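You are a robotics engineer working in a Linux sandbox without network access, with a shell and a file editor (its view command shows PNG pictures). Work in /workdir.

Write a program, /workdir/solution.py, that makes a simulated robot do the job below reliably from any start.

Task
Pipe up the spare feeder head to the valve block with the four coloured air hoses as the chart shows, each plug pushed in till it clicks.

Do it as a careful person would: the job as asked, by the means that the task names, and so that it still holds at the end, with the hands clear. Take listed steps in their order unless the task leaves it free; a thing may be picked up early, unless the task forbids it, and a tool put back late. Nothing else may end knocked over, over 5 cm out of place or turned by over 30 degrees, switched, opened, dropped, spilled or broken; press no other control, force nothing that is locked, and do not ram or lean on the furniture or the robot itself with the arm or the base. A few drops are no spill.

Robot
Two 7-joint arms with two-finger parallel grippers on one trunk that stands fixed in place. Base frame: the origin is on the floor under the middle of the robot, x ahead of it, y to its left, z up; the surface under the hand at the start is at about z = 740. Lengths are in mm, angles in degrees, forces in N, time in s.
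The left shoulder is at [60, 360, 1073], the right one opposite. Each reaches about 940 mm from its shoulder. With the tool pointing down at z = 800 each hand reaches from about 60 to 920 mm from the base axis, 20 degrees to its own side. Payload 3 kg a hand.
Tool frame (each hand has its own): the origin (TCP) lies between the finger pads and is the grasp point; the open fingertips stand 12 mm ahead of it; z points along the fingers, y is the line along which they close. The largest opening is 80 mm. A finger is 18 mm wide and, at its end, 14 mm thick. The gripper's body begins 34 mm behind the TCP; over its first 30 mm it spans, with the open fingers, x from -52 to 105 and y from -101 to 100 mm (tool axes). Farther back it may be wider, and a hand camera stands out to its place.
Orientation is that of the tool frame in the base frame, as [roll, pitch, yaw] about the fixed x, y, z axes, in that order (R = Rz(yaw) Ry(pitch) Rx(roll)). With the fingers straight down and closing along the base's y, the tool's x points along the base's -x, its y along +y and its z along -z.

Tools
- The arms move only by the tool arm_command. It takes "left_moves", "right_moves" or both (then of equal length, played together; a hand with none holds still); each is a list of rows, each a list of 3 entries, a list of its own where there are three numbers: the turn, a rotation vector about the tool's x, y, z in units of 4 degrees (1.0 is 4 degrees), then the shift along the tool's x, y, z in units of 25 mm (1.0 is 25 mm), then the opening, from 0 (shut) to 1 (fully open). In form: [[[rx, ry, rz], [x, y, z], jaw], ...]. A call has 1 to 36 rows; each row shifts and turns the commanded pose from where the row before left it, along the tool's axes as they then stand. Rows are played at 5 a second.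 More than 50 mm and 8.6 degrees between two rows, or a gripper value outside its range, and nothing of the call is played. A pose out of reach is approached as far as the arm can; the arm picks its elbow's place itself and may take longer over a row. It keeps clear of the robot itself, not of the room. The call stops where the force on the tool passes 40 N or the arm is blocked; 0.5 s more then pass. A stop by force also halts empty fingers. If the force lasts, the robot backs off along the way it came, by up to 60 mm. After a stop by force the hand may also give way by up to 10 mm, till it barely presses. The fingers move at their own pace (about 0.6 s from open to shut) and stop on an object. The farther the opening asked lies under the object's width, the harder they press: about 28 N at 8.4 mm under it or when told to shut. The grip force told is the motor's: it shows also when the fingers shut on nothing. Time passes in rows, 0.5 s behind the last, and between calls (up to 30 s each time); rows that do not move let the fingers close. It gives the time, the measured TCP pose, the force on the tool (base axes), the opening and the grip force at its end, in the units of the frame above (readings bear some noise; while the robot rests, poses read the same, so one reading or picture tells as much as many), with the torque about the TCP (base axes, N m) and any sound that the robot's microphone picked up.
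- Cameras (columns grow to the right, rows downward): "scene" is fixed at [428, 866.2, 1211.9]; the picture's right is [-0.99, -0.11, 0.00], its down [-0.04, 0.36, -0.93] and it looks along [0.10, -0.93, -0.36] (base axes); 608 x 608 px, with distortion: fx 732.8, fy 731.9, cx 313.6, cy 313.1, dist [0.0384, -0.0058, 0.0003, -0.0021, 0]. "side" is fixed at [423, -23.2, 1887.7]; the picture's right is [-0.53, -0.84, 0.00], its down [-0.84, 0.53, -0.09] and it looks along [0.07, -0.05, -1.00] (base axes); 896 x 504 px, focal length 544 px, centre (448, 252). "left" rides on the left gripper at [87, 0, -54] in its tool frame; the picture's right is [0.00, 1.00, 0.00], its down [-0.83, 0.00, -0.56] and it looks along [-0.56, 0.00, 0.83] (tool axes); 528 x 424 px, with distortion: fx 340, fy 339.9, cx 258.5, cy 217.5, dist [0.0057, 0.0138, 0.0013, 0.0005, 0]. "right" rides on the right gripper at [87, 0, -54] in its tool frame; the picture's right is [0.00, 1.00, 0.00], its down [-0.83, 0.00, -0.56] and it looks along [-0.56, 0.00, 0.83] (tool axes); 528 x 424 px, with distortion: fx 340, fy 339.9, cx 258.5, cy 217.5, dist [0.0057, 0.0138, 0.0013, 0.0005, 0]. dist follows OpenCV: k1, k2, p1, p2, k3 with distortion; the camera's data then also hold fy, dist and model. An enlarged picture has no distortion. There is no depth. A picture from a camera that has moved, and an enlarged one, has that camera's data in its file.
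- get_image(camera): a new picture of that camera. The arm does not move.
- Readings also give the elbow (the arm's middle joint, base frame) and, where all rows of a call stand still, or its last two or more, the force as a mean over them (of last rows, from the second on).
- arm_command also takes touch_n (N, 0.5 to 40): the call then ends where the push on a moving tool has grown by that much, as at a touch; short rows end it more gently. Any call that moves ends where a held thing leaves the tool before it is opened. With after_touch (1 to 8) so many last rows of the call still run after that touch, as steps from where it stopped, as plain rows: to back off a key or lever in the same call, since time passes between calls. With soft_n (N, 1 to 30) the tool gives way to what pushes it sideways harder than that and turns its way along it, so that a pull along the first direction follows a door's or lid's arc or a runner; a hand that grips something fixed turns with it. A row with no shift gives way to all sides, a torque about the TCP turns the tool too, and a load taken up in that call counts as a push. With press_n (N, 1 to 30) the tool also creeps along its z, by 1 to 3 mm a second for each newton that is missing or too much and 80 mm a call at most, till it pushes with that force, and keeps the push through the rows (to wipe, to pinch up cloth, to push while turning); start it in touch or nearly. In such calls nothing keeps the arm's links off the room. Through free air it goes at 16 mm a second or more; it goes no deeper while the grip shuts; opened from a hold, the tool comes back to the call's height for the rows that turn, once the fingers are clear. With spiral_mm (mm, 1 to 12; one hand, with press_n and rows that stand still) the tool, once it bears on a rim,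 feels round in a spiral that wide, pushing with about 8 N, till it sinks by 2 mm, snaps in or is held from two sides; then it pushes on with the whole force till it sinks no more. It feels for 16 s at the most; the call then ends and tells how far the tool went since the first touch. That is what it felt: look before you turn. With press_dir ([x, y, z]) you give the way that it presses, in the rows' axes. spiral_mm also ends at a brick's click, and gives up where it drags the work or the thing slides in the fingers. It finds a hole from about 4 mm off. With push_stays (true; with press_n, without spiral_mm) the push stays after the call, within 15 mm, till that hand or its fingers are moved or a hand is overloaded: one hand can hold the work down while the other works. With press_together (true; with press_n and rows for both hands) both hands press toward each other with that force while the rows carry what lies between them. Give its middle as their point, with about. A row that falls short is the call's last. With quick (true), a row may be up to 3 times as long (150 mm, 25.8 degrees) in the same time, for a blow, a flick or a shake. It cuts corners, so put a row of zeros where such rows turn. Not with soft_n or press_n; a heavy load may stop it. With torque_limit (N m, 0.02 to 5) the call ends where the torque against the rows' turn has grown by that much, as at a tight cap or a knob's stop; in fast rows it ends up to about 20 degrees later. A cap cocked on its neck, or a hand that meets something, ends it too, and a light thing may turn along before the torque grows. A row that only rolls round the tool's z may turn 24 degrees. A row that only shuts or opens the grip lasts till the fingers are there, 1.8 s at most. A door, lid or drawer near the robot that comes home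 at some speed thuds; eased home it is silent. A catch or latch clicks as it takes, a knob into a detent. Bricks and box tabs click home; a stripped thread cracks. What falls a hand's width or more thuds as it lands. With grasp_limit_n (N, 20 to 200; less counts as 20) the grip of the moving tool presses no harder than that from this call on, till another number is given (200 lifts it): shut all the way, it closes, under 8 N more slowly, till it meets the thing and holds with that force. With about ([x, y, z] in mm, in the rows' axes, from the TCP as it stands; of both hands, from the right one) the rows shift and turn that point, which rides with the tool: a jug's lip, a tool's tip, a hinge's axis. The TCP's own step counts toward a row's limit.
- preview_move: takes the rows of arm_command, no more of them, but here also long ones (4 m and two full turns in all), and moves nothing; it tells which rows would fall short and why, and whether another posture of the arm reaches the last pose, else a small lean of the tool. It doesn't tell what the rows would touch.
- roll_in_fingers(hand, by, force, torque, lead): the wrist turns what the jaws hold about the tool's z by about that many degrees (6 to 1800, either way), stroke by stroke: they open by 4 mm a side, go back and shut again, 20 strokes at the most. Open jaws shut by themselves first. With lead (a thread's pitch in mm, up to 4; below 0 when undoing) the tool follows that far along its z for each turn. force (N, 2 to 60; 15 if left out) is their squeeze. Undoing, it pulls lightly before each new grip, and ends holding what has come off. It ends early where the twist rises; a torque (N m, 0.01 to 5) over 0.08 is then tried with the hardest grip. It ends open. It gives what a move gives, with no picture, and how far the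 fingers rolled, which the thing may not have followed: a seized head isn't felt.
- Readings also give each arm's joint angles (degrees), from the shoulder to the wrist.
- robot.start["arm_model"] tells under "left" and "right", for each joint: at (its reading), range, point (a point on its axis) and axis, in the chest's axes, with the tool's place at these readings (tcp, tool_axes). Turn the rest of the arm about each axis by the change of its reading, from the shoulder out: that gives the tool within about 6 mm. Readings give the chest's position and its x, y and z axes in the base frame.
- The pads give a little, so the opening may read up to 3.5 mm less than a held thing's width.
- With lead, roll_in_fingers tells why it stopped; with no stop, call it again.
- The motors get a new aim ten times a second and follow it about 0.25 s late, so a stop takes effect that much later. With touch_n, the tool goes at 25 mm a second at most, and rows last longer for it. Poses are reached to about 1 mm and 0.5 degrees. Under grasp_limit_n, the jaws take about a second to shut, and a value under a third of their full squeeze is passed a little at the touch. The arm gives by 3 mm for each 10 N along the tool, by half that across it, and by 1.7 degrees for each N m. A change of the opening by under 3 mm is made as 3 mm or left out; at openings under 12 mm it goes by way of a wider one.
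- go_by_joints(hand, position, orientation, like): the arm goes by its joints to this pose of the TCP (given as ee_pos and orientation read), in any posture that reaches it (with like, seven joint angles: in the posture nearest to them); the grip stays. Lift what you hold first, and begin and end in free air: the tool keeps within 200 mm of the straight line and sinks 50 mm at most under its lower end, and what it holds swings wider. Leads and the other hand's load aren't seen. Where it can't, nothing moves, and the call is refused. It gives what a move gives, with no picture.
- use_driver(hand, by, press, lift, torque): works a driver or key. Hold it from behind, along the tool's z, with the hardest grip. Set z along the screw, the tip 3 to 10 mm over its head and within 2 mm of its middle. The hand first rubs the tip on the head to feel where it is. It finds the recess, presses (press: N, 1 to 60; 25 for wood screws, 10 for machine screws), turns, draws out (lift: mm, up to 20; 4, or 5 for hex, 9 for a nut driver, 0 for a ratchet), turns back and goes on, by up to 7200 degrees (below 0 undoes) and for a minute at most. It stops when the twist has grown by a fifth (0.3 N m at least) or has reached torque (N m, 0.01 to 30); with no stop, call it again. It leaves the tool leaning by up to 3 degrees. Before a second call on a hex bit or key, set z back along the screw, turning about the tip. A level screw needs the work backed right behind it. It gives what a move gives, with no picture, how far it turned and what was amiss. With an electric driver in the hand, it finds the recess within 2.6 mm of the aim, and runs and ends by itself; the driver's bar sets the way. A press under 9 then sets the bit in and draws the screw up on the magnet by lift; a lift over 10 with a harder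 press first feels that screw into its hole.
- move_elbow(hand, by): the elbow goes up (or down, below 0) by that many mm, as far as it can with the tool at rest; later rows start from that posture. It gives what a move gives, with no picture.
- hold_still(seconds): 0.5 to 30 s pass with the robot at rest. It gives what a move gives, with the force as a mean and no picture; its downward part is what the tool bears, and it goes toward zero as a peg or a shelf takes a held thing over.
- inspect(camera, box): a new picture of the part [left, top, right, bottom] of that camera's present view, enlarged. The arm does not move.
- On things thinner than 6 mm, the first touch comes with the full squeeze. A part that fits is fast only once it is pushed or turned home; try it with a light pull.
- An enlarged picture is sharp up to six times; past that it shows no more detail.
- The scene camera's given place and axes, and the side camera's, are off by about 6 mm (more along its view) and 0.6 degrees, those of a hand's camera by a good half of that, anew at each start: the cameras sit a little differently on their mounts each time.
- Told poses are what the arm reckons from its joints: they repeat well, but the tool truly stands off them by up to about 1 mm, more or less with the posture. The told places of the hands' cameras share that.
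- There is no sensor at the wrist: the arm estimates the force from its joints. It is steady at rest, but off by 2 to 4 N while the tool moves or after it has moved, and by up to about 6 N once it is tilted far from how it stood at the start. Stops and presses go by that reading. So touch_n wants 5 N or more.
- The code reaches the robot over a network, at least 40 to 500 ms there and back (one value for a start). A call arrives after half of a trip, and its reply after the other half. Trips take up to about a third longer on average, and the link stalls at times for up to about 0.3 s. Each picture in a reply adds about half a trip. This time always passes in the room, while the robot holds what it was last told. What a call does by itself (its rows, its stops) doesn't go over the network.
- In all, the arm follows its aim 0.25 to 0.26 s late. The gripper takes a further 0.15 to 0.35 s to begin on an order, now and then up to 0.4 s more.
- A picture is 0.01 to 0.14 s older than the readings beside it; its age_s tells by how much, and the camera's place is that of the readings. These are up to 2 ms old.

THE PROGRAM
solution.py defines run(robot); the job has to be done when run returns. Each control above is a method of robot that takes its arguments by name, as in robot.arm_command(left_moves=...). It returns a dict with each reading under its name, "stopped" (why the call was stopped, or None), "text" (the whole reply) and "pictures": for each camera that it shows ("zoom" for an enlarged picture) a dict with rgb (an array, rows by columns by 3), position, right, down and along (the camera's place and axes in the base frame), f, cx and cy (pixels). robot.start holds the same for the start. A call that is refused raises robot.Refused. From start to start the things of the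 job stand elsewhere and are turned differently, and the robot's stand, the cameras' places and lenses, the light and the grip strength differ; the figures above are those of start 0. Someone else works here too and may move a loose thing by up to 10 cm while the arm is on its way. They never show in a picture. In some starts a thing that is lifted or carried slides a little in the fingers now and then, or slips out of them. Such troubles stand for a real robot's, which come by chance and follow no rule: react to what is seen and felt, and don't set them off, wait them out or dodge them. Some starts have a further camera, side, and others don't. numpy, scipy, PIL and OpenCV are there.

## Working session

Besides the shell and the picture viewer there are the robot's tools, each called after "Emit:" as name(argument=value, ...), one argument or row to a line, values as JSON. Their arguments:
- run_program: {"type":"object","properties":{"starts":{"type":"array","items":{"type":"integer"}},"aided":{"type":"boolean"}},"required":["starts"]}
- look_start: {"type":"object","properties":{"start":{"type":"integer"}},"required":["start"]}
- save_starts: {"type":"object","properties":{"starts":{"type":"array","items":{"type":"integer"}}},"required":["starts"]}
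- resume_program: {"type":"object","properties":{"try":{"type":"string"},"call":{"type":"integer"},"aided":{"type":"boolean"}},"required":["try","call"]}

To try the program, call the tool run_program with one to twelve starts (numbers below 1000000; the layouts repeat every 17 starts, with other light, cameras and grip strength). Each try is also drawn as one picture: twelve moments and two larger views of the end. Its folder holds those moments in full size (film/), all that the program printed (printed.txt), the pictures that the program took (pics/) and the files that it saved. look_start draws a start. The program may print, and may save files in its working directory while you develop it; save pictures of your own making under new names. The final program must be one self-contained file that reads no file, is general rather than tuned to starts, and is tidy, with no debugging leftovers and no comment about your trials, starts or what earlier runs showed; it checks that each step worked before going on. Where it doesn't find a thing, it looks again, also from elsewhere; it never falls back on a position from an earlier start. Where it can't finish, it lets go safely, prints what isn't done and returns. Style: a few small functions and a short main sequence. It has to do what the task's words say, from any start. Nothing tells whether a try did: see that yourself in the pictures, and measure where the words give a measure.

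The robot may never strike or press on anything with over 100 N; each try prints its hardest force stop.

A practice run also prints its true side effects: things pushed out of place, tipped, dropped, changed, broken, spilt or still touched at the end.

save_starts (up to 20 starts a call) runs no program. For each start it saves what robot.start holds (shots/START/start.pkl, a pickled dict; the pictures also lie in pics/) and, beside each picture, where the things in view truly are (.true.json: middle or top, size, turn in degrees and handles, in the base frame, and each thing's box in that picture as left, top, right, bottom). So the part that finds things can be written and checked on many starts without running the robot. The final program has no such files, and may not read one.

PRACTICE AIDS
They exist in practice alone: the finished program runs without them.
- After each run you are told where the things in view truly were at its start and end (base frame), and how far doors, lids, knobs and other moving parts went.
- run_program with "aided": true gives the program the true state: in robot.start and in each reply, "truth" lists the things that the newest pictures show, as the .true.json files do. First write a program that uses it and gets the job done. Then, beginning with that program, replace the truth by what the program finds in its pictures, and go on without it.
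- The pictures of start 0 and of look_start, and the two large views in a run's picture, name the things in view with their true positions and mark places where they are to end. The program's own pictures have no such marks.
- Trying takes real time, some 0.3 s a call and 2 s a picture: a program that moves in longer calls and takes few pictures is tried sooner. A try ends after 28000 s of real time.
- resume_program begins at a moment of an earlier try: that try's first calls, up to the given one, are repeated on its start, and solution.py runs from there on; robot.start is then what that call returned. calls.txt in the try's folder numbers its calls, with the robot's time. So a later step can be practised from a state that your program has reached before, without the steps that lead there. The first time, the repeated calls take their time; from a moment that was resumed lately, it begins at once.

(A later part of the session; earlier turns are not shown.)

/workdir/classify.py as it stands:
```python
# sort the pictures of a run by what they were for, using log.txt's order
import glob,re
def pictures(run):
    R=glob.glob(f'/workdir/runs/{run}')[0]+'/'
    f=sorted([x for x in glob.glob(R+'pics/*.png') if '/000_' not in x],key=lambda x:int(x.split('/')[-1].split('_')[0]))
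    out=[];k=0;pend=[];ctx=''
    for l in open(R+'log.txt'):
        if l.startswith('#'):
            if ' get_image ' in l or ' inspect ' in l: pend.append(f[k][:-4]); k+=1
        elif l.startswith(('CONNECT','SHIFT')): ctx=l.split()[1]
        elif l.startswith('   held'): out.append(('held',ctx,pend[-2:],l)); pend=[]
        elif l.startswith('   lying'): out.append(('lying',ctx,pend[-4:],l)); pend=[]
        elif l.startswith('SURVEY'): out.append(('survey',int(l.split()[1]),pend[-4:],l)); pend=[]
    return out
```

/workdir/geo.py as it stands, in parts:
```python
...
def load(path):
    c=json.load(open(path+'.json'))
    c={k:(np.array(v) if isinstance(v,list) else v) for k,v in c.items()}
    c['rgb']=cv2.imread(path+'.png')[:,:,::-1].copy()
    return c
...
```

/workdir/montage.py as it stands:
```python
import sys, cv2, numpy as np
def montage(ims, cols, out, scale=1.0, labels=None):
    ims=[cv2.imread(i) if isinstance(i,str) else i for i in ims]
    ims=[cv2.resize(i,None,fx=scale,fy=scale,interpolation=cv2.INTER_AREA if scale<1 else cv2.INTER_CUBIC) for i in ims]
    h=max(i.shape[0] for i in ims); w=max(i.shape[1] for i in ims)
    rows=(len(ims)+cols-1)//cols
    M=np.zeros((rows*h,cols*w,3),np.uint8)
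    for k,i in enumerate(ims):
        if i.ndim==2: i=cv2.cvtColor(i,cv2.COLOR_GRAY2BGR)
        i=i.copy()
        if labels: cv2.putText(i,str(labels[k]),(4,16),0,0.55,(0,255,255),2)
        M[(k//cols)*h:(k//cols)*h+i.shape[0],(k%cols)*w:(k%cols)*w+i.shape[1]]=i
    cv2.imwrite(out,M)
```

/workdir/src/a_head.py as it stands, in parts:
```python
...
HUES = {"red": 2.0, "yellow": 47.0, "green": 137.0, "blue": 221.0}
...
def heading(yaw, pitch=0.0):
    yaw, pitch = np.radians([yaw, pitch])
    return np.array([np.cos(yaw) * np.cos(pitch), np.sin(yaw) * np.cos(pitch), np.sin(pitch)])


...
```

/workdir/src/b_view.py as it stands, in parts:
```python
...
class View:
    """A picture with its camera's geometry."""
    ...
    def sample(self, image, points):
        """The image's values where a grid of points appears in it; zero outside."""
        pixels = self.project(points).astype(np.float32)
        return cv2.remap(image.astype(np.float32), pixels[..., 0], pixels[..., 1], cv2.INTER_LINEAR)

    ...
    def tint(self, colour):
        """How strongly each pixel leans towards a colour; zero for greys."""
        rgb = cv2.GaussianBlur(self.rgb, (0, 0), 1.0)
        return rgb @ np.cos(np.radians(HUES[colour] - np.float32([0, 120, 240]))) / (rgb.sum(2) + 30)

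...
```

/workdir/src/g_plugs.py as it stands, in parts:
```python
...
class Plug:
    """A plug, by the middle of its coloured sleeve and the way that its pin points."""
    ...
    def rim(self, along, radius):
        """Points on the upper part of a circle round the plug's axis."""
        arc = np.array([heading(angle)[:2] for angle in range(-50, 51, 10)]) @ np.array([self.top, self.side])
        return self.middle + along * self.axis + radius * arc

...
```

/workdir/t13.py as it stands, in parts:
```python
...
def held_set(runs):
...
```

View /workdir/v/m.png

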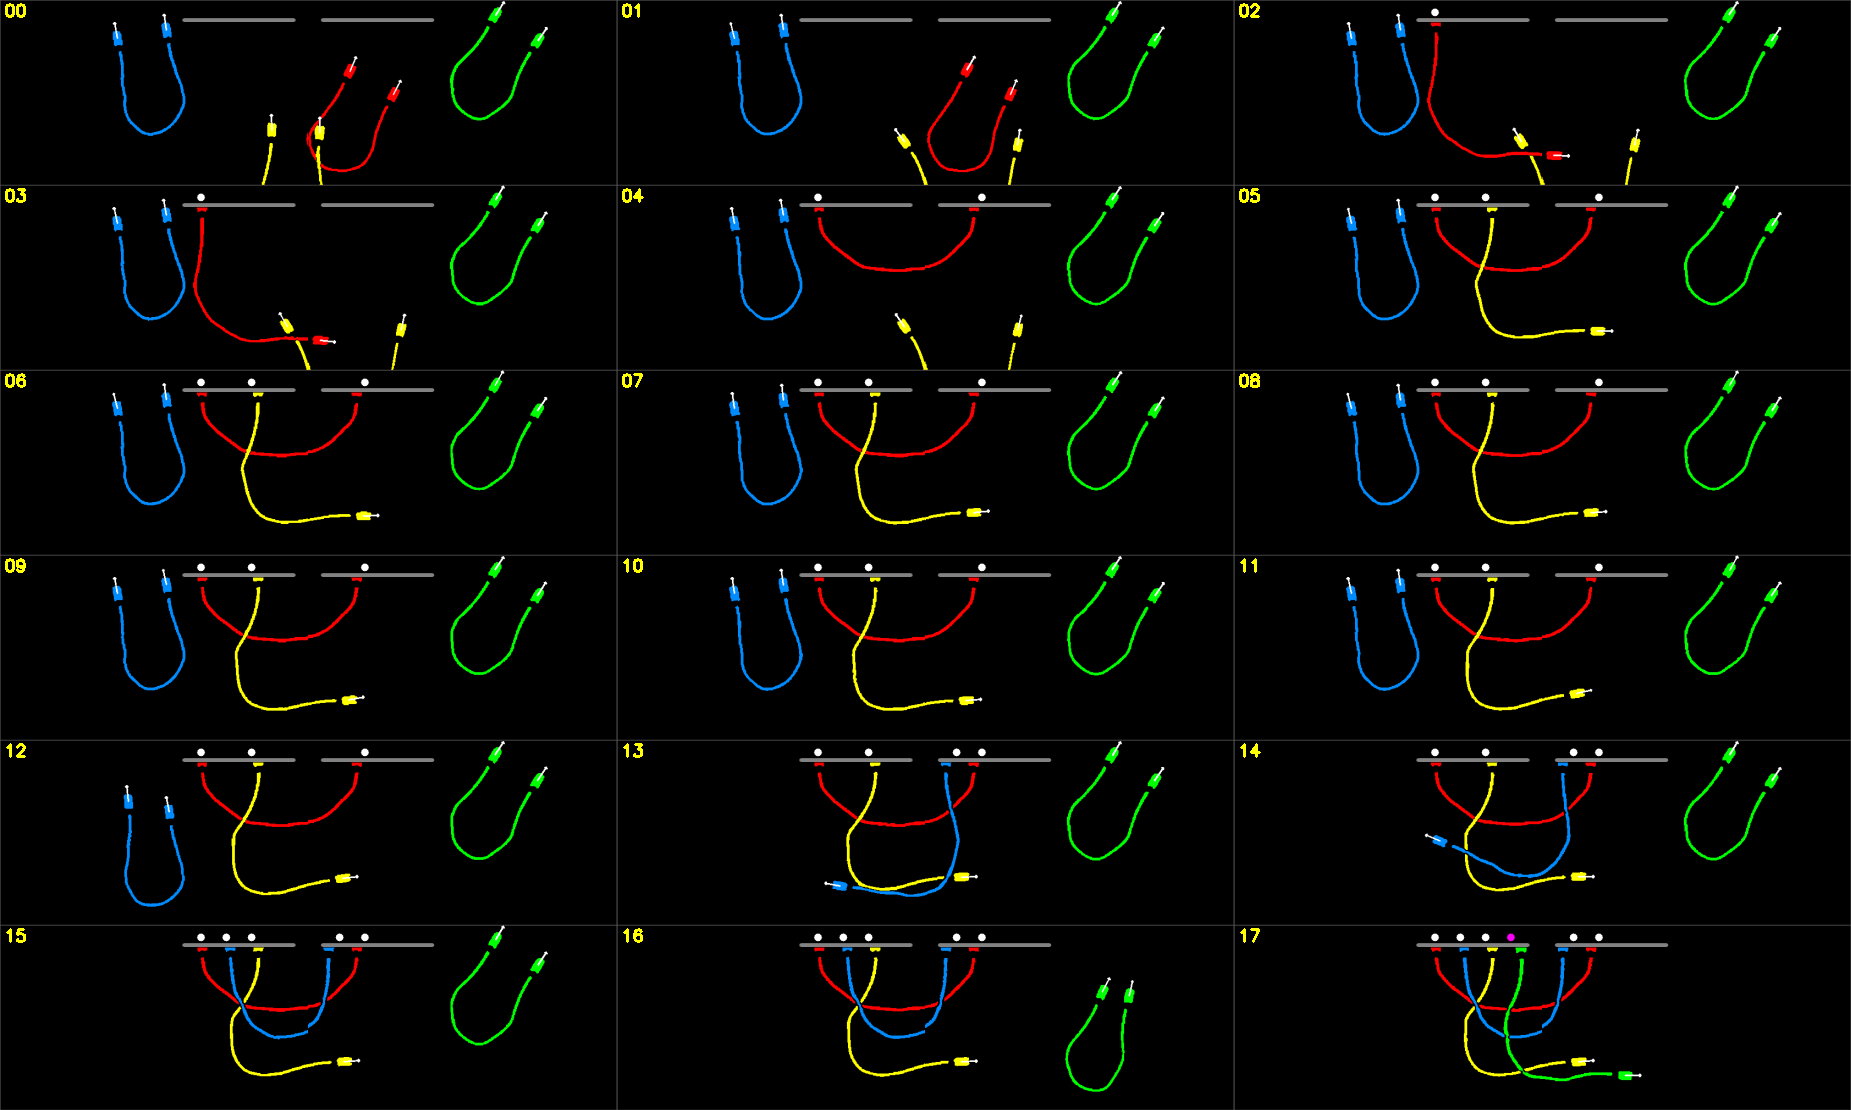

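```bash
cd /workdir && awk '/^SURVEY 5 /,/^SURVEY 6 /' runs/018_start15/log.txt | cut -c1-420 | head -14; awk '/^SURVEY 18 /,/^SURVEY 19 /' runs/018_start15/log.txt | cut -c1-420 | head -14;  awk '/^SURVEY 2 /,/^SURVEY 3 /' runs/018_start15/log.txt | cut -c1-320 | head -14; awk '/^SURVEY 16 /,/^SURVEY 18 /' runs/018_start15/log.txt | grep -v '^#'; python3 - <<'E'
import pickle,numpy as np
s=pickle.load(open('/workdir/shots/15/start.pkl','rb'))
for h in ('left','right'):
    print(h,[j['range'] for j in s['arm_model'][h]['joints']] if isinstance(s['arm_model'][h],dict) and 'joints' in s['arm_model'][h] else s['arm_model'][h])
E
```

```text
SURVEY 5 done 3
# 167 preview_move right right hand would fall short: row 3, 4, 5, 6, 7 (row 3: joint 1, 7 at its end (1 is at the shoulder); short by 37.0 mm and 13.0 degrees; another posture of the arm reaches the last pose)
# 168 preview_move left left hand would fall short: row 9 (row 9: the arm would meet the other arm; short by 15.0 mm and 0.0 degrees; another posture of the arm reaches the last pose)
SHIFT yellow -1 right lean 20.0 [-225.6  -93.2] -89 -> [-215.   -71.2] -44
# 170 296.0 l 7  [356.3, 456.4, 1109.1] [-179.9, -10.0, -167.1] F [0.8, -1.7, -0.2] o 79.8 J [16, -43, -27, 146, -17, 84, 13] 
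# 171 299.8 r 16  [464.3, -119.2, 884.0] [-179.6, 3.9, 107.2] F [-1.3, -2.5, -3.6] o 79.4 J [163, -10, -133, 142, -19, 34, 119] ['right hand out of reach, approached as far as the arm can: row 14 (row 14: joint 1, 7 at its end (1 is at the shoulder); short by 8.0 mm and 3.0 degrees)']
# 172 302.0 r 6  [463.9, -119.3, 883.6] [-179.6, 3.9, 107.3] F [-0.6, -2.5, -2.8] o 79.4 J [163, -10, -133, 142, -19, 34, 119] 
# 173 303.1 r 6  [463.9, -119.3, 883.5] [-179.6, 3.9, 107.3] F [-0.7, -2.4, -2.6] o 79.4 J [163, -10, -133, 142, -19, 34, 119] ['right hand out of reach, approached as far as the arm can: row 1 (row 1: joint 1, 7 at its end (1 is at the shoulder); short by 8.0 mm and 3.0 degrees)']
TROUBLE the right hand did not arrive (out of reach)
# 174 307.1 r 15  [602.5, -205.2, 1110.3] [-179.8, -25.2, -167.0] F [-0.9, -0.7, -0.7] o 79.4 J [148, -32, -117, 84, -21, 105, 19] 
# 175 309.8 l 9  [503.0, 223.0, 1109.4] [-179.7, -24.9, -167.2] F [0.0, 0.4, -1.0] o 79.8 J [30, -2, -18, 113, 10, 92, 24] 
# 176 get_image left
# 177 get_image right
# 178 inspect left
SURVEY 18 done 6
CONNECT green -1 right [-232.  -149.8] -94
# 451 800.8 l 7  [358.1, 455.7, 1109.8] [179.9, -10.1, -167.1] F [-0.4, -0.5, 0.9] o 79.4 J [-138, 57, 136, 144, -31, 94, 30] 
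# 452 804.9 r 17  [468.9, -164.5, 881.6] [180.0, 4.5, 100.9] F [0.9, -1.7, -0.1] o 79.8 J [162, -6, -137, 145, -16, 32, 118] ['right hand out of reach, approached as far as the arm can: row 15 (row 15: joint 1, 7 at its end (1 is at the shoulder); short by 3.0 mm and 1.0 degrees)']
# 453 807.0 r 6  [468.9, -164.3, 881.5] [180.0, 4.6, 101.0] F [1.0, -1.9, 0.3] o 79.8 J [162, -6, -137, 145, -16, 32, 118] 
# 454 808.2 r 6  [468.8, -165.4, 880.5] [180.0, 4.5, 100.5] F [-1.7, -1.0, -1.8] o 79.8 J [162, -6, -137, 145, -17, 32, 119] ['right hand out of reach, approached as far as the arm can: row 1 (row 1: joint 1, 7 at its end (1 is at the shoulder); short by 3.0 mm and 1.0 degrees)']
# 455 get_image right
# 456 inspect right
# 457 810.6 r 5  [468.7, -165.4, 880.5] [180.0, 4.6, 100.5] F [-1.9, -1.2, -1.9] o 79.8 J [162, -6, -137, 145, -17, 32, 119] ['right hand out of reach, approached as far as the arm can: row 1 (row 1: joint 1, 7 at its end (1 is at the shoulder); short by 22.0 mm and 5.0 degrees)']
# 458 812.8 r 6  [468.7, -165.4, 880.5] [180.0, 4.6, 100.5] F [-1.7, -1.1, -1.8] o 79.8 J [162, -6, -137, 145, -17, 32, 119] 
# 459 813.9 r 13  [468.4, -166.5, 879.6] [180.0, 4.5, 100.5] F [0.3, -1.8, -0.8] o 79.8 J [162, -6, -137, 145, -17, 32, 119] ['right hand out of reach, approached as far as the arm can: row 1 (row 1: joint 1, 7 at its end (1 is at the shoulder); short by 8.0 mm and 2.0 degrees)']
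TROUBLE the right hand did not arrive (out of reach)
# 460 815.8 r 2  [468.4, -166.5, 879.6] [180.0, 4.6, 100.5] F [0.4, -1.8, -0.8] o 25.2 J [162, -6, -137, 145, -17, 32, 119] 
# 461 817.5 r 4  [467.4, -162.6, 919.2] [179.9, 4.5, 100.5] F [-0.5, -1.0, -2.2] o 25.2 J [160, 1, -133, 145, -6, 37, 111] 
SURVEY 2 done 1
CONNECT red -1 right [-242.3  -21.5] -91
# 98 169.1 l 7  [357.2, 455.6, 1109.1] [179.9, -10.2, -167.1] F [0.3, 0.1, 0.4] o 79.8 J [-9, -38, -7, 146, -5, 82, 0] 
# 99 173.3 r 16  [427.1, -42.5, 878.2] [179.9, 4.8, 101.9] F [0.1, -0.8, -2.5] o 80.1 J [81, 12, -38, 139, 6, 34, 116] 
# 100 get_image right
# 101 inspect right
# 102 176.6 r 5  [425.5, -35.8, 811.3] [-179.9, 19.7, 101.9] F [0.9, -1.9, -2.1] o 80.1 J [93, 32, -45, 131, 11, 38, 119] 
# 103 get_image right
# 104 inspect right
   lying [-2.3  0.8  3.8] -3 10.0 1.76
      truth-est [ 9.1 -0.8 -4. ] yaw -2 tilt 83
TROUBLE the red plug does not lie as it seemed to
# 105 180.1 r 2  [425.6, -35.9, 811.3] [-180.0, 19.7, 101.9] F [1.0, -2.2, -2.3] o 24.5 J [93, 32, -45, 131, 11, 38, 119] 
# 106 181.9 r 4  [423.1, -22.3, 848.9] [-179.9, 19.6, 102.0] F [-0.5, -2.4, -2.4] o 24.5 J [100, 30, -52, 130, 11, 44, 119] 
SURVEY 16 done 5
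CONNECT green 1 right [ -81.2 -322.5] -26
   lying [-1.1 -1.  -0.3] 2 0.3 0.19
      truth-est [ 1.1 -0.8  0.8] yaw 0 tilt 90
   held [-0.1  0.1] 0.31 0.31
      truth-est [ 1.9 -0.3  0.1] yaw 0 tilt 90
   spiral False [-2.5 -0.5  0.6] [-8.4 -0.9 -0.1]
   push False [-2.3 -0.4  0.8] [-10.4  -1.3   2.5]
   push False [-2.3 -0.4  0.8] [-15.6  -1.3   2.9]
   push False [-2.3 -0.4  0.8] [-15.6  -1.2   2.9]
   push False [-2.2 -0.5  0.9] [-20.7  -1.3   1. ]
   push False [-2.2 -0.5  0.9] [-20.7  -1.1   0.8]
   push False [-2.2 -0.6  0.9] [-23.5   1.1   0.9]
   push False [-2.2 -0.6  0.9] [-23.5   1.1   1. ]
   push True [ 0.1 -0.5  0.8] [-22.5   2.7  -3.2]
   socket red -0.6 1.0
   socket yellow 0.0 1.0
   socket green 1.2 1.0
   socket blue -0.4 1.0
   socket red 0.2 1.0
   socket blue 0.2 1.0
SURVEY 17 done 5
PUSH HOME green 1
   spiral False [ 0.6  0.  -0.3] [-7.6  1.2  0. ]
   push False [ 0.7 -0.  -0.2] [-4.6  2.5  0.4]
   push False [ 0.7 -0.  -0.2] [-14.    4.    2.1]
   push False [ 1.   0.  -0.2] [-19.4   5.2   3.1]
   push False [ 2.3 -0.1 -0.2] [-22.5   2.6   2.1]
   push False [ 2.3 -0.2 -0.3] [-29.7   3.9   1.8]
   push False [ 2.4 -0.2 -0.4] [-29.6   3.7   1.6]
   push False [ 2.6 -0.3 -0.6] [-31.8   3.2   2. ]
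   push False [ 2.7 -0.2 -0.7] [-30.2   0.2  -0.6]
   push False [ 2.7 -0.4 -0.9] [-32.7   1.6   0.2]
   push False [ 2.8 -0.4 -0.9] [-32.6   1.6   0.1]
   push False [ 2.8 -0.4 -0.9] [-32.5   1.5   0.1]
   push False [ 2.8 -0.5 -0.9] [-32.5   1.4  -0. ]
   push False [ 2.8 -0.4 -1. ] [-33.2   0.    0.1]
   push False [ 2.9 -0.4 -1. ] [-33.1   0.   -0. ]
   push False [ 2.9 -0.4 -1. ] [-33.1   0.   -0.1]
   push False [ 2.9 -0.4 -1. ] [-33.   -0.   -0.1]
   push False [ 2.9 -0.4 -1. ] [-33.   -0.1  -0.1]
   socket red -1.0 1.0
   socket yellow -0.6 1.0
   socket green -1.2 1.0
   socket blue -0.8 1.0
   socket red -0.2 1.0
   socket blue -0.4 1.0
SURVEY 18 done 6
left {'at': [7.52, 8.44, 6.19, 102.92, -0.98, 68.66, 13.97], 'range': [[-164.0, 164.0], [-99.0, 99.0], [-164.0, 164.0], [6.0, 174.0], [-164.0, 164.0], [-33.0, 179.0], [-209.0, 119.0]], 'point': [[60.0, 360.0, 0.0], [60.0, 360.0, 0.0], [106.0, 353.9, 312.6], [185.3, 334.5, 300.5], [561.8, 242.1, 237.8], [561.8, 242.1, 237.8], [647.3, 220.9, 130.8]], 'axis': [[0.0, 0.0, -1.0], [0.1308, 0.9914, 0.0], [-0.1456, 0.0192, -0.9892], [0.2357, 0.9717, -0.0158], [-0.904, 0.2252, 0.3635], [0.2418, 0.9703, 0.0001], [-0.0004, 0.0, 1.0]], 'slides': [False, False, False, False, False, False, False], 'tcp': [647.3, 220.9, 30.8], 'tool_axes': [[-1.0, 0.0005, -0.0004], [0.0005, 1.0, 0.0], [0.0004, 0.0, -1.0]]}
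right {'at': [6.61, -13.57, 8.16, 128.91, 2.14, 64.59, 13.69], 'range': [[-164.0, 164.0], [-99.0, 99.0], [-164.0, 164.0], [6.0, 174.0], [-164.0, 164.0], [-33.0, 179.0], [-209.0, 119.0]], 'point': [[60.0, -360.0, 0.0], [60.0, -360.0, 0.0], [-13.6, -368.5, 307.2], [63.9, -347.8, 326.3], [434.5, -254.7, 235.7], [434.5, -254.7, 235.7], [520.0, -234.0, 128.6]], 'axis': [[0.0, 0.0, 1.0], [-0.115, 0.9934, 0.0], [-0.233, -0.027, 0.9721], [-0.2509, 0.9674, -0.0333], [0.8774, 0.2128, -0.4299], [-0.2355, 0.9719, 0.0004], [-0.001, 0.0002, -1.0]], 'slides': [False, False, False, False, False, False, False], 'tcp': [519.9, -234.0, 28.6], 'tool_axes': [[-1.0, 0.0011, 0.001], [0.0011, 1.0, 0.0002], [-0.001, 0.0002, -1.0]]}
```

```bash
cd /workdir && awk '/^SURVEY 16 /,/^SURVEY 17 /' runs/018_start15/log.txt | grep 'heard' | cut -c1-250; grep -h heard runs/018_*/log.txt | sed 's/.*\(heard[^]]*\)/\1/' | sort | uniq -c; grep -v '^#' runs/018_start10/log.txt | grep -v '   socket' | awk '/CONNECT blue/{p=1} p' | cut -c1-120 | head -60
```

```text
# 403 715.1 r 3  [628.7, 85.0, 798.5] [179.5, 17.7, -167.0] F [-19.0, -2.4, -5.2] o 14.0 J [164, -99, -94, 92, -115, 78, 65] ['heard: snap']
     22 heard: snap', 'stopped in row 5 (left hand): it sank and bears again, or is held from two sides; the commanded pose is now the measured one']
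     17 heard: snap', 'stopped in row 5 (right hand): it sank and bears again, or is held from two sides; the commanded pose is now the measured one']
      7 heard: snap']
CONNECT blue -1 left [-34.2 352.9] -30
   lying [-1.5 -1.3 -0.2] -4 1.3 0.1
      truth-est [ 1.6  0.1 -0.4] yaw -1 tilt 90
   held [-1.3 -3.8] 0.39 0.16
      truth-est [2.8 0.1 0.8] yaw -1 tilt 95
   spiral False [-14.8  -0.    1.1] [-8.   0.3  0.3]
   held [-1.6 -4.1] 0.43 0.16
      truth-est [3.1 0.  1. ] yaw -1 tilt 96
   spiral False [-14.4  -2.4   1. ] [-7.8 -0.5 -0.8]
TROUBLE the blue plug did not go in
SURVEY 9 done 6
CONNECT blue -1 left [-138.4  325.9] -117
   lying [ 1.3 -1.1 -0.2] -1 0.6 0.1
      truth-est [2.4 0.  0.7] yaw 0 tilt 90
   held [4.9 5.6] 0.09 0.3
      truth-est [ 1.9  0.4 -3.5] yaw 0 tilt 97
TROUBLE the blue plug has slid in the fingers
SURVEY 10 done 6
SHIFT blue -1 left lean 0.0 [-124.   400.6] -27 -> [-165.3  396.9] -27
SURVEY 11 done 6
CONNECT blue -1 left [-91.  349.1] -40
   lying [-0.7 -1.6  0.7] 2 -2.5 0.11
      truth-est [ 1.9  0.6 -0.1] yaw 0 tilt 86
   held [0.2 3.1] 0.45 0.14
      truth-est [ 2.7 -0.3 -0.4] yaw 0 tilt 87
   spiral False [-3.1  0.6  4.1] [-8.5  1.1 -1.1]
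   push False [-3.   0.5  4.1] [-11.    3.9   0.8]
   push False [-3.   0.5  4.2] [-16.7   4.5   2. ]
   push False [-0.7  0.7  3.8] [-19.9   4.7   2.8]
   push True [1.4 0.8 3.8] [-17.8   2.5   1.3]
SURVEY 12 done 7
CONNECT blue 1 left [-211.   141.9] 81
   lying [ 1.9  0.  -0.5] 3 0.0 0.13
      truth-est [2.9 0.3 1. ] yaw 0 tilt 90
   held [-0.9  1.2] 0.41 0.27
      truth-est [ 2.4 -0.1  0.5] yaw 0 tilt 95
   spiral True [0.5 0.4 0.6] [-9.4  1.   0.2]
SURVEY 13 done 8
```

```bash
cd /workdir && cat > t18.py <<'E'
from dev import *
from classify import pictures
ims=[];names=[]
for kind,c,fs,l in pictures('018_start10'):
    if kind=='held' and c=='blue': ims.append(cv2.imread(fs[1]+'.png')[:424,:528]); names.append(l[8:-1])
for kind,c,fs,l in pictures('018_start15'):
    if kind=='lying' and '1.76' in l:
        for f in fs[1::2]: ims.append(cv2.imread(f+'.png')[:424,:528]); names.append(l[8:-1])
montage(ims,4,'v/a.png',0.85,names)
E
python3 t18.py
```

```text
(no output)
```

View /workdir/v/a.png

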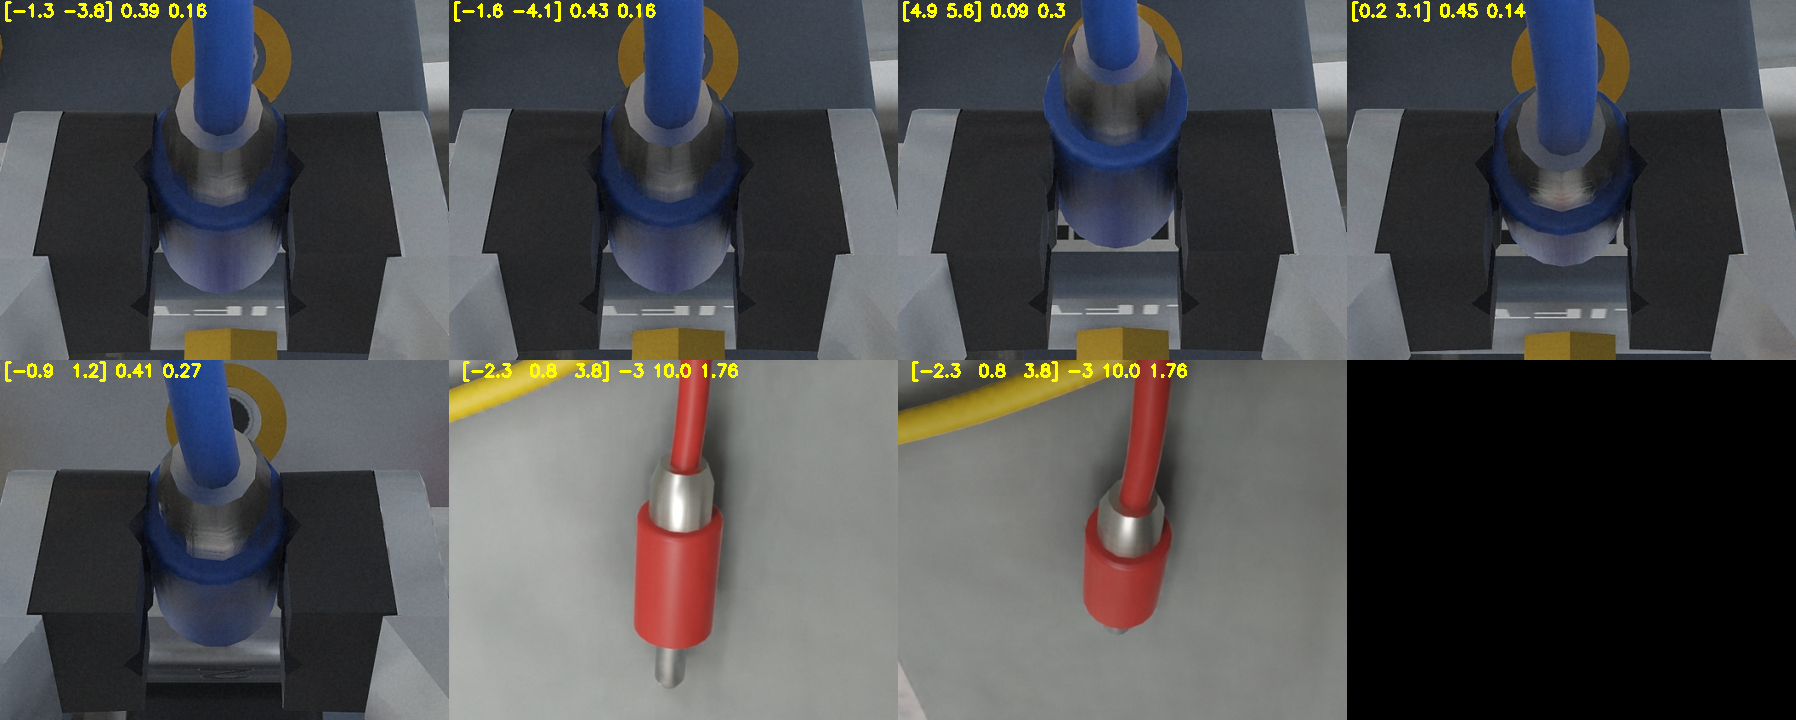

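```bash
cd /workdir && cat > t19.py <<'E'
from t13 import *
import re
def held_truth(runs):
    for r in runs:
        L=[l for l in open(glob.glob(f'runs/{r}')[0]+'/log.txt') if not l.startswith('#')]
        T=[L[i+1] for i,l in enumerate(L) if l.startswith('   held')]
        for (f,v,g),t in zip(held_set([r]),T): yield f,v,g,int(t.split('tilt')[1])-90 if 'tilt' in t else 0
RUNS=['017_start0','017_start2']+[f'018_start{s}' for s in (0,2,5,10,15,16)]
if __name__=='__main__':
    lifts=np.arange(-8,8,0.05); acc={}
    D=list(held_truth(RUNS)); pickle.dump([(f,v.__dict__,(g.colour,g.middle,g.yaw,g.pitch),t) for f,v,g,t in D],open('held.pkl','wb'))
    for f,v,g,t in D:
        T=v.tint(g.colour)
        def prof(along,r,s,k):
            c,gr=(v.sample(T,g.rim(along,r+d)+lifts[:,None,None]*g.top) for d in (s,-s))
            return np.mean((c-gr)/(abs(c)+abs(gr)+k),axis=1)
        j=prof(-12.1,5.5,0.4,0.6); i=j.argmax()
        if abs(t)>1 or not 60<i<len(lifts)-60: continue
        for name,args in dict(j1=(-12.1,5.5,.4,.1),j6=(-12.1,5.5,.4,.6),f35=(-22.6,3.5,-.3,.2),f41=(-22.6,4.1,-.3,.2),f47=(-22.6,4.7,-.3,.2),h25=(-22.6,2.5,-.3,.6),fr=(12.1,7.5,-.4,.1)).items():
            acc.setdefault(name,[]).append(prof(*args)[i-60:i+61:4])
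    np.set_printoptions(precision=0,linewidth=250)
    print('   ',(lifts[160-60:160+61:4]*10))
    for k,a in acc.items(): print(k,len(a),np.mean(a,0)*100); print('  min',np.percentile(a,5,axis=0)*100)
E
python3 t19.py
```

```text
    [-30. -28. -26. -24. -22. -20. -18. -16. -14. -12. -10.  -8.  -6.  -4.  -2.  -0.   2.   4.   6.   8.  10.  12.  14.  16.  18.  20.  22.  24.  26.  28.  30.]
j1 65 [  1.   4.   6.   8.  10.  12.  13.  15.  16.  18.  21.  25.  29.  32.  35.  35.  31.  25.  19.  11.   7.   3.  -1.  -4.  -6.  -9. -12. -14. -15. -15. -15.]
  min [-18.  -5.  -1.   1.   2.   2.   3.   5.   6.   8.  10.  13.  17.  19.  19.  20.  18.  15.  10.   5.  -0.  -5. -12. -18. -23. -26. -25. -27. -32. -32. -27.]
j6 65 [ 0.  1.  2.  3.  3.  4.  4.  5.  5.  6.  7.  8. 10. 11. 13. 14. 13. 11.  9.  5.  3.  1. -1. -2. -3. -4. -6. -6. -7. -7. -6.]
  min [ -5.  -1.  -0.   0.   0.   0.   1.   1.   1.   2.   3.   4.   5.   7.   7.   7.   7.   6.   4.   2.  -0.  -3.  -6.  -9. -11. -12. -11. -12. -14. -14. -12.]
f35 65 [ 5.  5.  6.  6.  6.  6.  7.  7.  8.  9. 11. 12. 11. 10.  9.  9.  9. 10. 12. 13. 12. 11.  9.  7.  5.  2.  0. -1. -3. -4. -5.]
  min [  2.   1.   2.   2.   2.   2.   3.   3.   3.   4.   5.   5.   6.   3.   2.   2.   2.   3.   2.   2.   2.   1.  -1.  -2.  -3.  -4.  -6.  -9. -12. -13. -14.]
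f41 65 [  6.   7.   7.   7.   8.   9.  10.  11.  11.  11.   9.   8.   8.   8.   9.  10.  12.  11.  10.   8.   6.   4.   1.  -1.  -2.  -3.  -5.  -6.  -7.  -9. -11.]
  min [  1.   1.   1.   0.   1.   1.   2.   3.   3.   4.   2.   2.   2.   2.   2.   2.   2.   2.   1.  -2.  -3.  -4.  -6.  -8. -11. -13. -13. -14. -14. -18. -25.]
f47 65 [  7.   8.   8.   9.  10.  10.   8.   7.   6.   6.   7.   8.  10.  11.  10.   8.   6.   4.   2.  -0.  -2.  -4.  -5.  -6.  -7.  -8. -10. -12. -15. -17. -18.]
  min [  2.   2.   1.   2.   2.   3.   4.   2.   2.   2.   2.   2.   2.   2.   0.  -2.  -3.  -5.  -6.  -8. -10. -11. -12. -12. -12. -15. -20. -25. -27. -30. -30.]
h25 65 [2. 2. 2. 3. 3. 3. 3. 3. 3. 3. 3. 3. 4. 4. 5. 5. 6. 6. 5. 4. 4. 5. 5. 6. 6. 6. 5. 4. 3. 3. 1.]
  min [ 1.  1.  1.  1.  1.  1.  1.  1.  1.  1.  1.  1.  2.  2.  1.  2.  2.  2.  2.  2.  1.  1.  1.  1.  1.  1.  1.  0. -0. -1. -1.]
fr 65 [ 6.  4.  3.  1.  0. -1. -1. -1. -0.  1.  2.  4.  7. 11. 16. 20. 23. 24. 23. 21. 18. 14. 10.  6.  4.  3.  2.  1.  1.  1.  1.]
  min [-4. -5. -6. -7. -7. -7. -7. -8. -8. -8. -7. -6. -5. -3. -0.  3.  6.  7.  5.  4.  1. -1. -3. -2. -5. -6. -6. -6. -7. -8. -7.]
```

```bash
cd /workdir && cat > t20.py <<'E'
from dev import *
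D=[]
for f,d,g,t in pickle.load(open('held.pkl','rb')):
    v=View.__new__(View); v.__dict__=d; D.append((f,v,Plug(*g),t))
def rim(g,along,r,w=60):
    arc=np.array([heading(a)[:2] for a in np.linspace(-w,w,21)])@np.array([g.top,g.side]); return g.middle+along*g.axis+r*arc
res={}
for f,v,g,t in D:
    T=v.tint(g.colour); lifts=np.arange(-8,8,0.1)
    c,gr=(v.sample(T,rim(g,-12.1,5.5+d,50)+lifts[:,None,None]*g.top) for d in (.4,-.4))
    j=(c-gr).mean(1); rear=lifts[j.argmax()]+0.4
    lifts=rear+np.arange(-4,7,0.1)
    for blur in (1.0,1.6):
      B=np.log(cv2.GaussianBlur(v.rgb,(0,0),blur)+15)
      for d in (0.25,0.4):
        a,b=(v.sample(B,rim(g,12.1,7.5+e)+lifts[:,None,None]*g.top) for e in (-d,d))
        dd=a-b
        u=np.cos(np.radians(HUES[g.colour]-np.array([0,120,240])))
        for name,E in dict(rgb=np.linalg.norm(dd,axis=2),chroma=np.linalg.norm(dd-dd.mean(2,keepdims=True),axis=2),tint=dd@u,
                      mix=dd@u+0.3*np.abs(dd.mean(2))).items():
          for q in (25,50,'m'):
            s=np.percentile(E,q,axis=1) if q!='m' else np.mean(np.sign(E)*np.sqrt(abs(E)),axis=1)
            p=np.degrees((lifts[s.argmax()]-rear)/24.2)
            res.setdefault((name,blur,d,q),[]).append(p-t)
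for k,e in res.items():
    e=np.array(e); print(k,len(e),'med',np.median(e).round(1),'bad',(abs(e-np.median(e))>3.5).sum(),'sd',np.percentile(abs(e-np.median(e)),68).round(1))
E
python3 t20.py | sort -k9,9n | head -24
```

```text
('mix', 1.0, 0.4, 25) 75 med -0.5 bad 18 sd 1.7
('chroma', 1.0, 0.4, 50) 75 med -0.7 bad 19 sd 1.6
('chroma', 1.6, 0.25, 50) 75 med -0.5 bad 20 sd 1.5
('mix', 1.6, 0.4, 25) 75 med -0.7 bad 20 sd 1.9
('chroma', 1.6, 0.4, 50) 75 med -0.5 bad 21 sd 1.5
('mix', 1.0, 0.4, 'm') 75 med -0.1 bad 21 sd 1.6
('mix', 1.6, 0.25, 25) 75 med -0.4 bad 21 sd 2.3
('mix', 1.6, 0.25, 'm') 75 med -0.2 bad 22 sd 1.5
('mix', 1.6, 0.4, 'm') 75 med -0.2 bad 22 sd 1.6
('mix', 1.6, 0.4, 50) 75 med -0.5 bad 22 sd 1.7
('tint', 1.0, 0.25, 'm') 75 med -0.2 bad 22 sd 1.5
('tint', 1.0, 0.4, 'm') 75 med -0.5 bad 22 sd 1.4
('tint', 1.6, 0.25, 'm') 75 med -0.5 bad 22 sd 1.5
('tint', 1.6, 0.4, 'm') 75 med -0.6 bad 22 sd 1.6
('chroma', 1.6, 0.4, 25) 75 med -0.9 bad 23 sd 2.6
('mix', 1.0, 0.4, 50) 75 med -0.5 bad 23 sd 1.9
('tint', 1.0, 0.4, 50) 75 med -0.7 bad 23 sd 2.1
('chroma', 1.0, 0.25, 50) 75 med -0.7 bad 24 sd 4.0
('tint', 1.6, 0.4, 50) 75 med -0.7 bad 24 sd 3.2
('chroma', 1.0, 0.4, 25) 75 med -0.9 bad 25 sd 4.2
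('chroma', 1.6, 0.25, 25) 75 med -0.9 bad 25 sd 4.8
('chroma', 1.6, 0.4, 'm') 75 med -0.2 bad 25 sd 7.0
('mix', 1.0, 0.25, 'm') 75 med 0.0 bad 25 sd 5.4
('mix', 1.6, 0.25, 50) 75 med -0.3 bad 25 sd 5.4
```

```bash
cd /workdir && cat > t21.py <<'E'
from dev import *
D=[]
for f,d,g,t in pickle.load(open('held.pkl','rb')):
    v=View.__new__(View); v.__dict__=d; D.append((f,v,Plug(*g),t))
def rim(g,along,r,w=60):
    arc=np.array([heading(a)[:2] for a in np.linspace(-w,w,21)])@np.array([g.top,g.side]); return g.middle+along*g.axis+r*arc
res={}
for f,v,g,t in D:
    T=v.tint(g.colour); lifts=np.arange(-8,8,0.1)
    c,gr=(v.sample(T,rim(g,-12.1,5.5+d,50)+lifts[:,None,None]*g.top) for d in (.4,-.4))
    j=(c-gr).mean(1); rear=lifts[j.argmax()]+0.4
    lifts=rear+np.arange(-2.6,6,0.1)
    for w in (45,60,75):
      B=np.log(cv2.GaussianBlur(v.rgb,(0,0),1.0)+15)
      for d in (0.3,):
        a,b=(v.sample(B,rim(g,12.1,7.5+e,w)+lifts[:,None,None]*g.top) for e in (-d,d))
        dd=a-b
        u=np.cos(np.radians(HUES[g.colour]-np.array([0,120,240])))
        for name,E in dict(rgb=np.linalg.norm(dd,axis=2),chroma=np.linalg.norm(dd-dd.mean(2,keepdims=True),axis=2),tint=dd@u,
                      mix=dd@u+0.3*np.abs(dd.mean(2)),mix1=dd@u+1*np.abs(dd.mean(2))).items():
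          for q in (25,50,'m'):
            s=np.percentile(E,q,axis=1) if q!='m' else np.mean(np.sign(E)*np.sqrt(abs(E)),axis=1)
            p=np.degrees((lifts[s.argmax()]-rear)/24.2)
            res.setdefault((name,w,d,q),[]).append(p-t)
out=[]
for k,e in res.items():
    e=np.array(e); bad=abs(e-np.median(e))>3.5
    out.append((bad.sum(),k,np.median(e).round(1),np.percentile(abs(e-np.median(e)),68).round(1),[(D[i][0].split('start')[1].split('/')[0]+'/'+D[i][0].split('/')[-1][:3],D[i][2].colour[0],D[i][3],round(e[i])) for i in np.nonzero(bad)[0]]))
for o in sorted(out,key=lambda o:o[0])[:8]: print(*o)
E
python3 t21.py
```

```text
6 ('tint', 45, 0.3, 25) -0.5 1.2 [('2/470', 'b', 1, 4), ('5/269', 'g', 0, 6), ('10/188', 'y', 0, 3), ('10/275', 'g', 0, 6), ('10/400', 'b', -3, 10), ('15/342', 'b', 0, 5)]
6 ('tint', 45, 0.3, 50) -0.4 1.1 [('0/613', 'b', -3, 16), ('2/470', 'b', 1, 10), ('10/311', 'b', 5, 8), ('10/320', 'b', 6, 8), ('10/400', 'b', -3, 16), ('15/342', 'b', 0, 10)]
6 ('tint', 45, 0.3, 'm') -0.5 0.9 [('0/613', 'b', -3, 16), ('2/470', 'b', 1, 10), ('10/311', 'b', 5, 8), ('10/320', 'b', 6, 8), ('10/400', 'b', -3, 16), ('15/342', 'b', 0, 9)]
7 ('mix', 45, 0.3, 25) -0.5 1.1 [('0/782', 'g', 0, 8), ('0/858', 'g', 0, 10), ('10/129', 'r', 0, 14), ('10/188', 'y', 0, 12), ('10/219', 'y', 0, 7), ('10/247', 'g', 0, 8), ('10/432', 'b', 5, 3)]
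7 ('tint', 60, 0.3, 50) -0.2 0.9 [('2/470', 'b', 1, 10), ('5/269', 'g', 0, 4), ('10/159', 'r', 0, -6), ('10/188', 'y', 0, -6), ('10/275', 'g', 0, 6), ('10/400', 'b', -3, 9), ('15/342', 'b', 0, 10)]
7 ('tint', 75, 0.3, 50) -0.5 1.2 [('0/585', 'b', 0, 8), ('2/470', 'b', 1, 10), ('5/241', 'g', 0, -4), ('10/159', 'r', 0, -6), ('10/275', 'g', 0, 6), ('10/400', 'b', -3, 9), ('10/432', 'b', 5, -9)]
9 ('mix', 45, 0.3, 'm') -0.5 1.2 [('0/613', 'b', -3, 16), ('2/470', 'b', 1, 9), ('10/247', 'g', 0, 8), ('10/275', 'g', 0, 8), ('10/311', 'b', 5, 8), ('10/320', 'b', 6, 8), ('10/400', 'b', -3, 16), ('15/342', 'b', 0, 9), ('15/393', 'b', 0, 12)]
9 ('chroma', 75, 0.3, 50) -0.4 1.2 [('0/782', 'g', 0, -6), ('0/809', 'g', 0, 4), ('0/858', 'g', 0, 4), ('0/328', 'g', 0, 8), ('10/129', 'r', 0, -6), ('10/159', 'r', 0, -6), ('10/275', 'g', 0, 7), ('10/400', 'b', -3, 8), ('10/432', 'b', 5, -11)]
```

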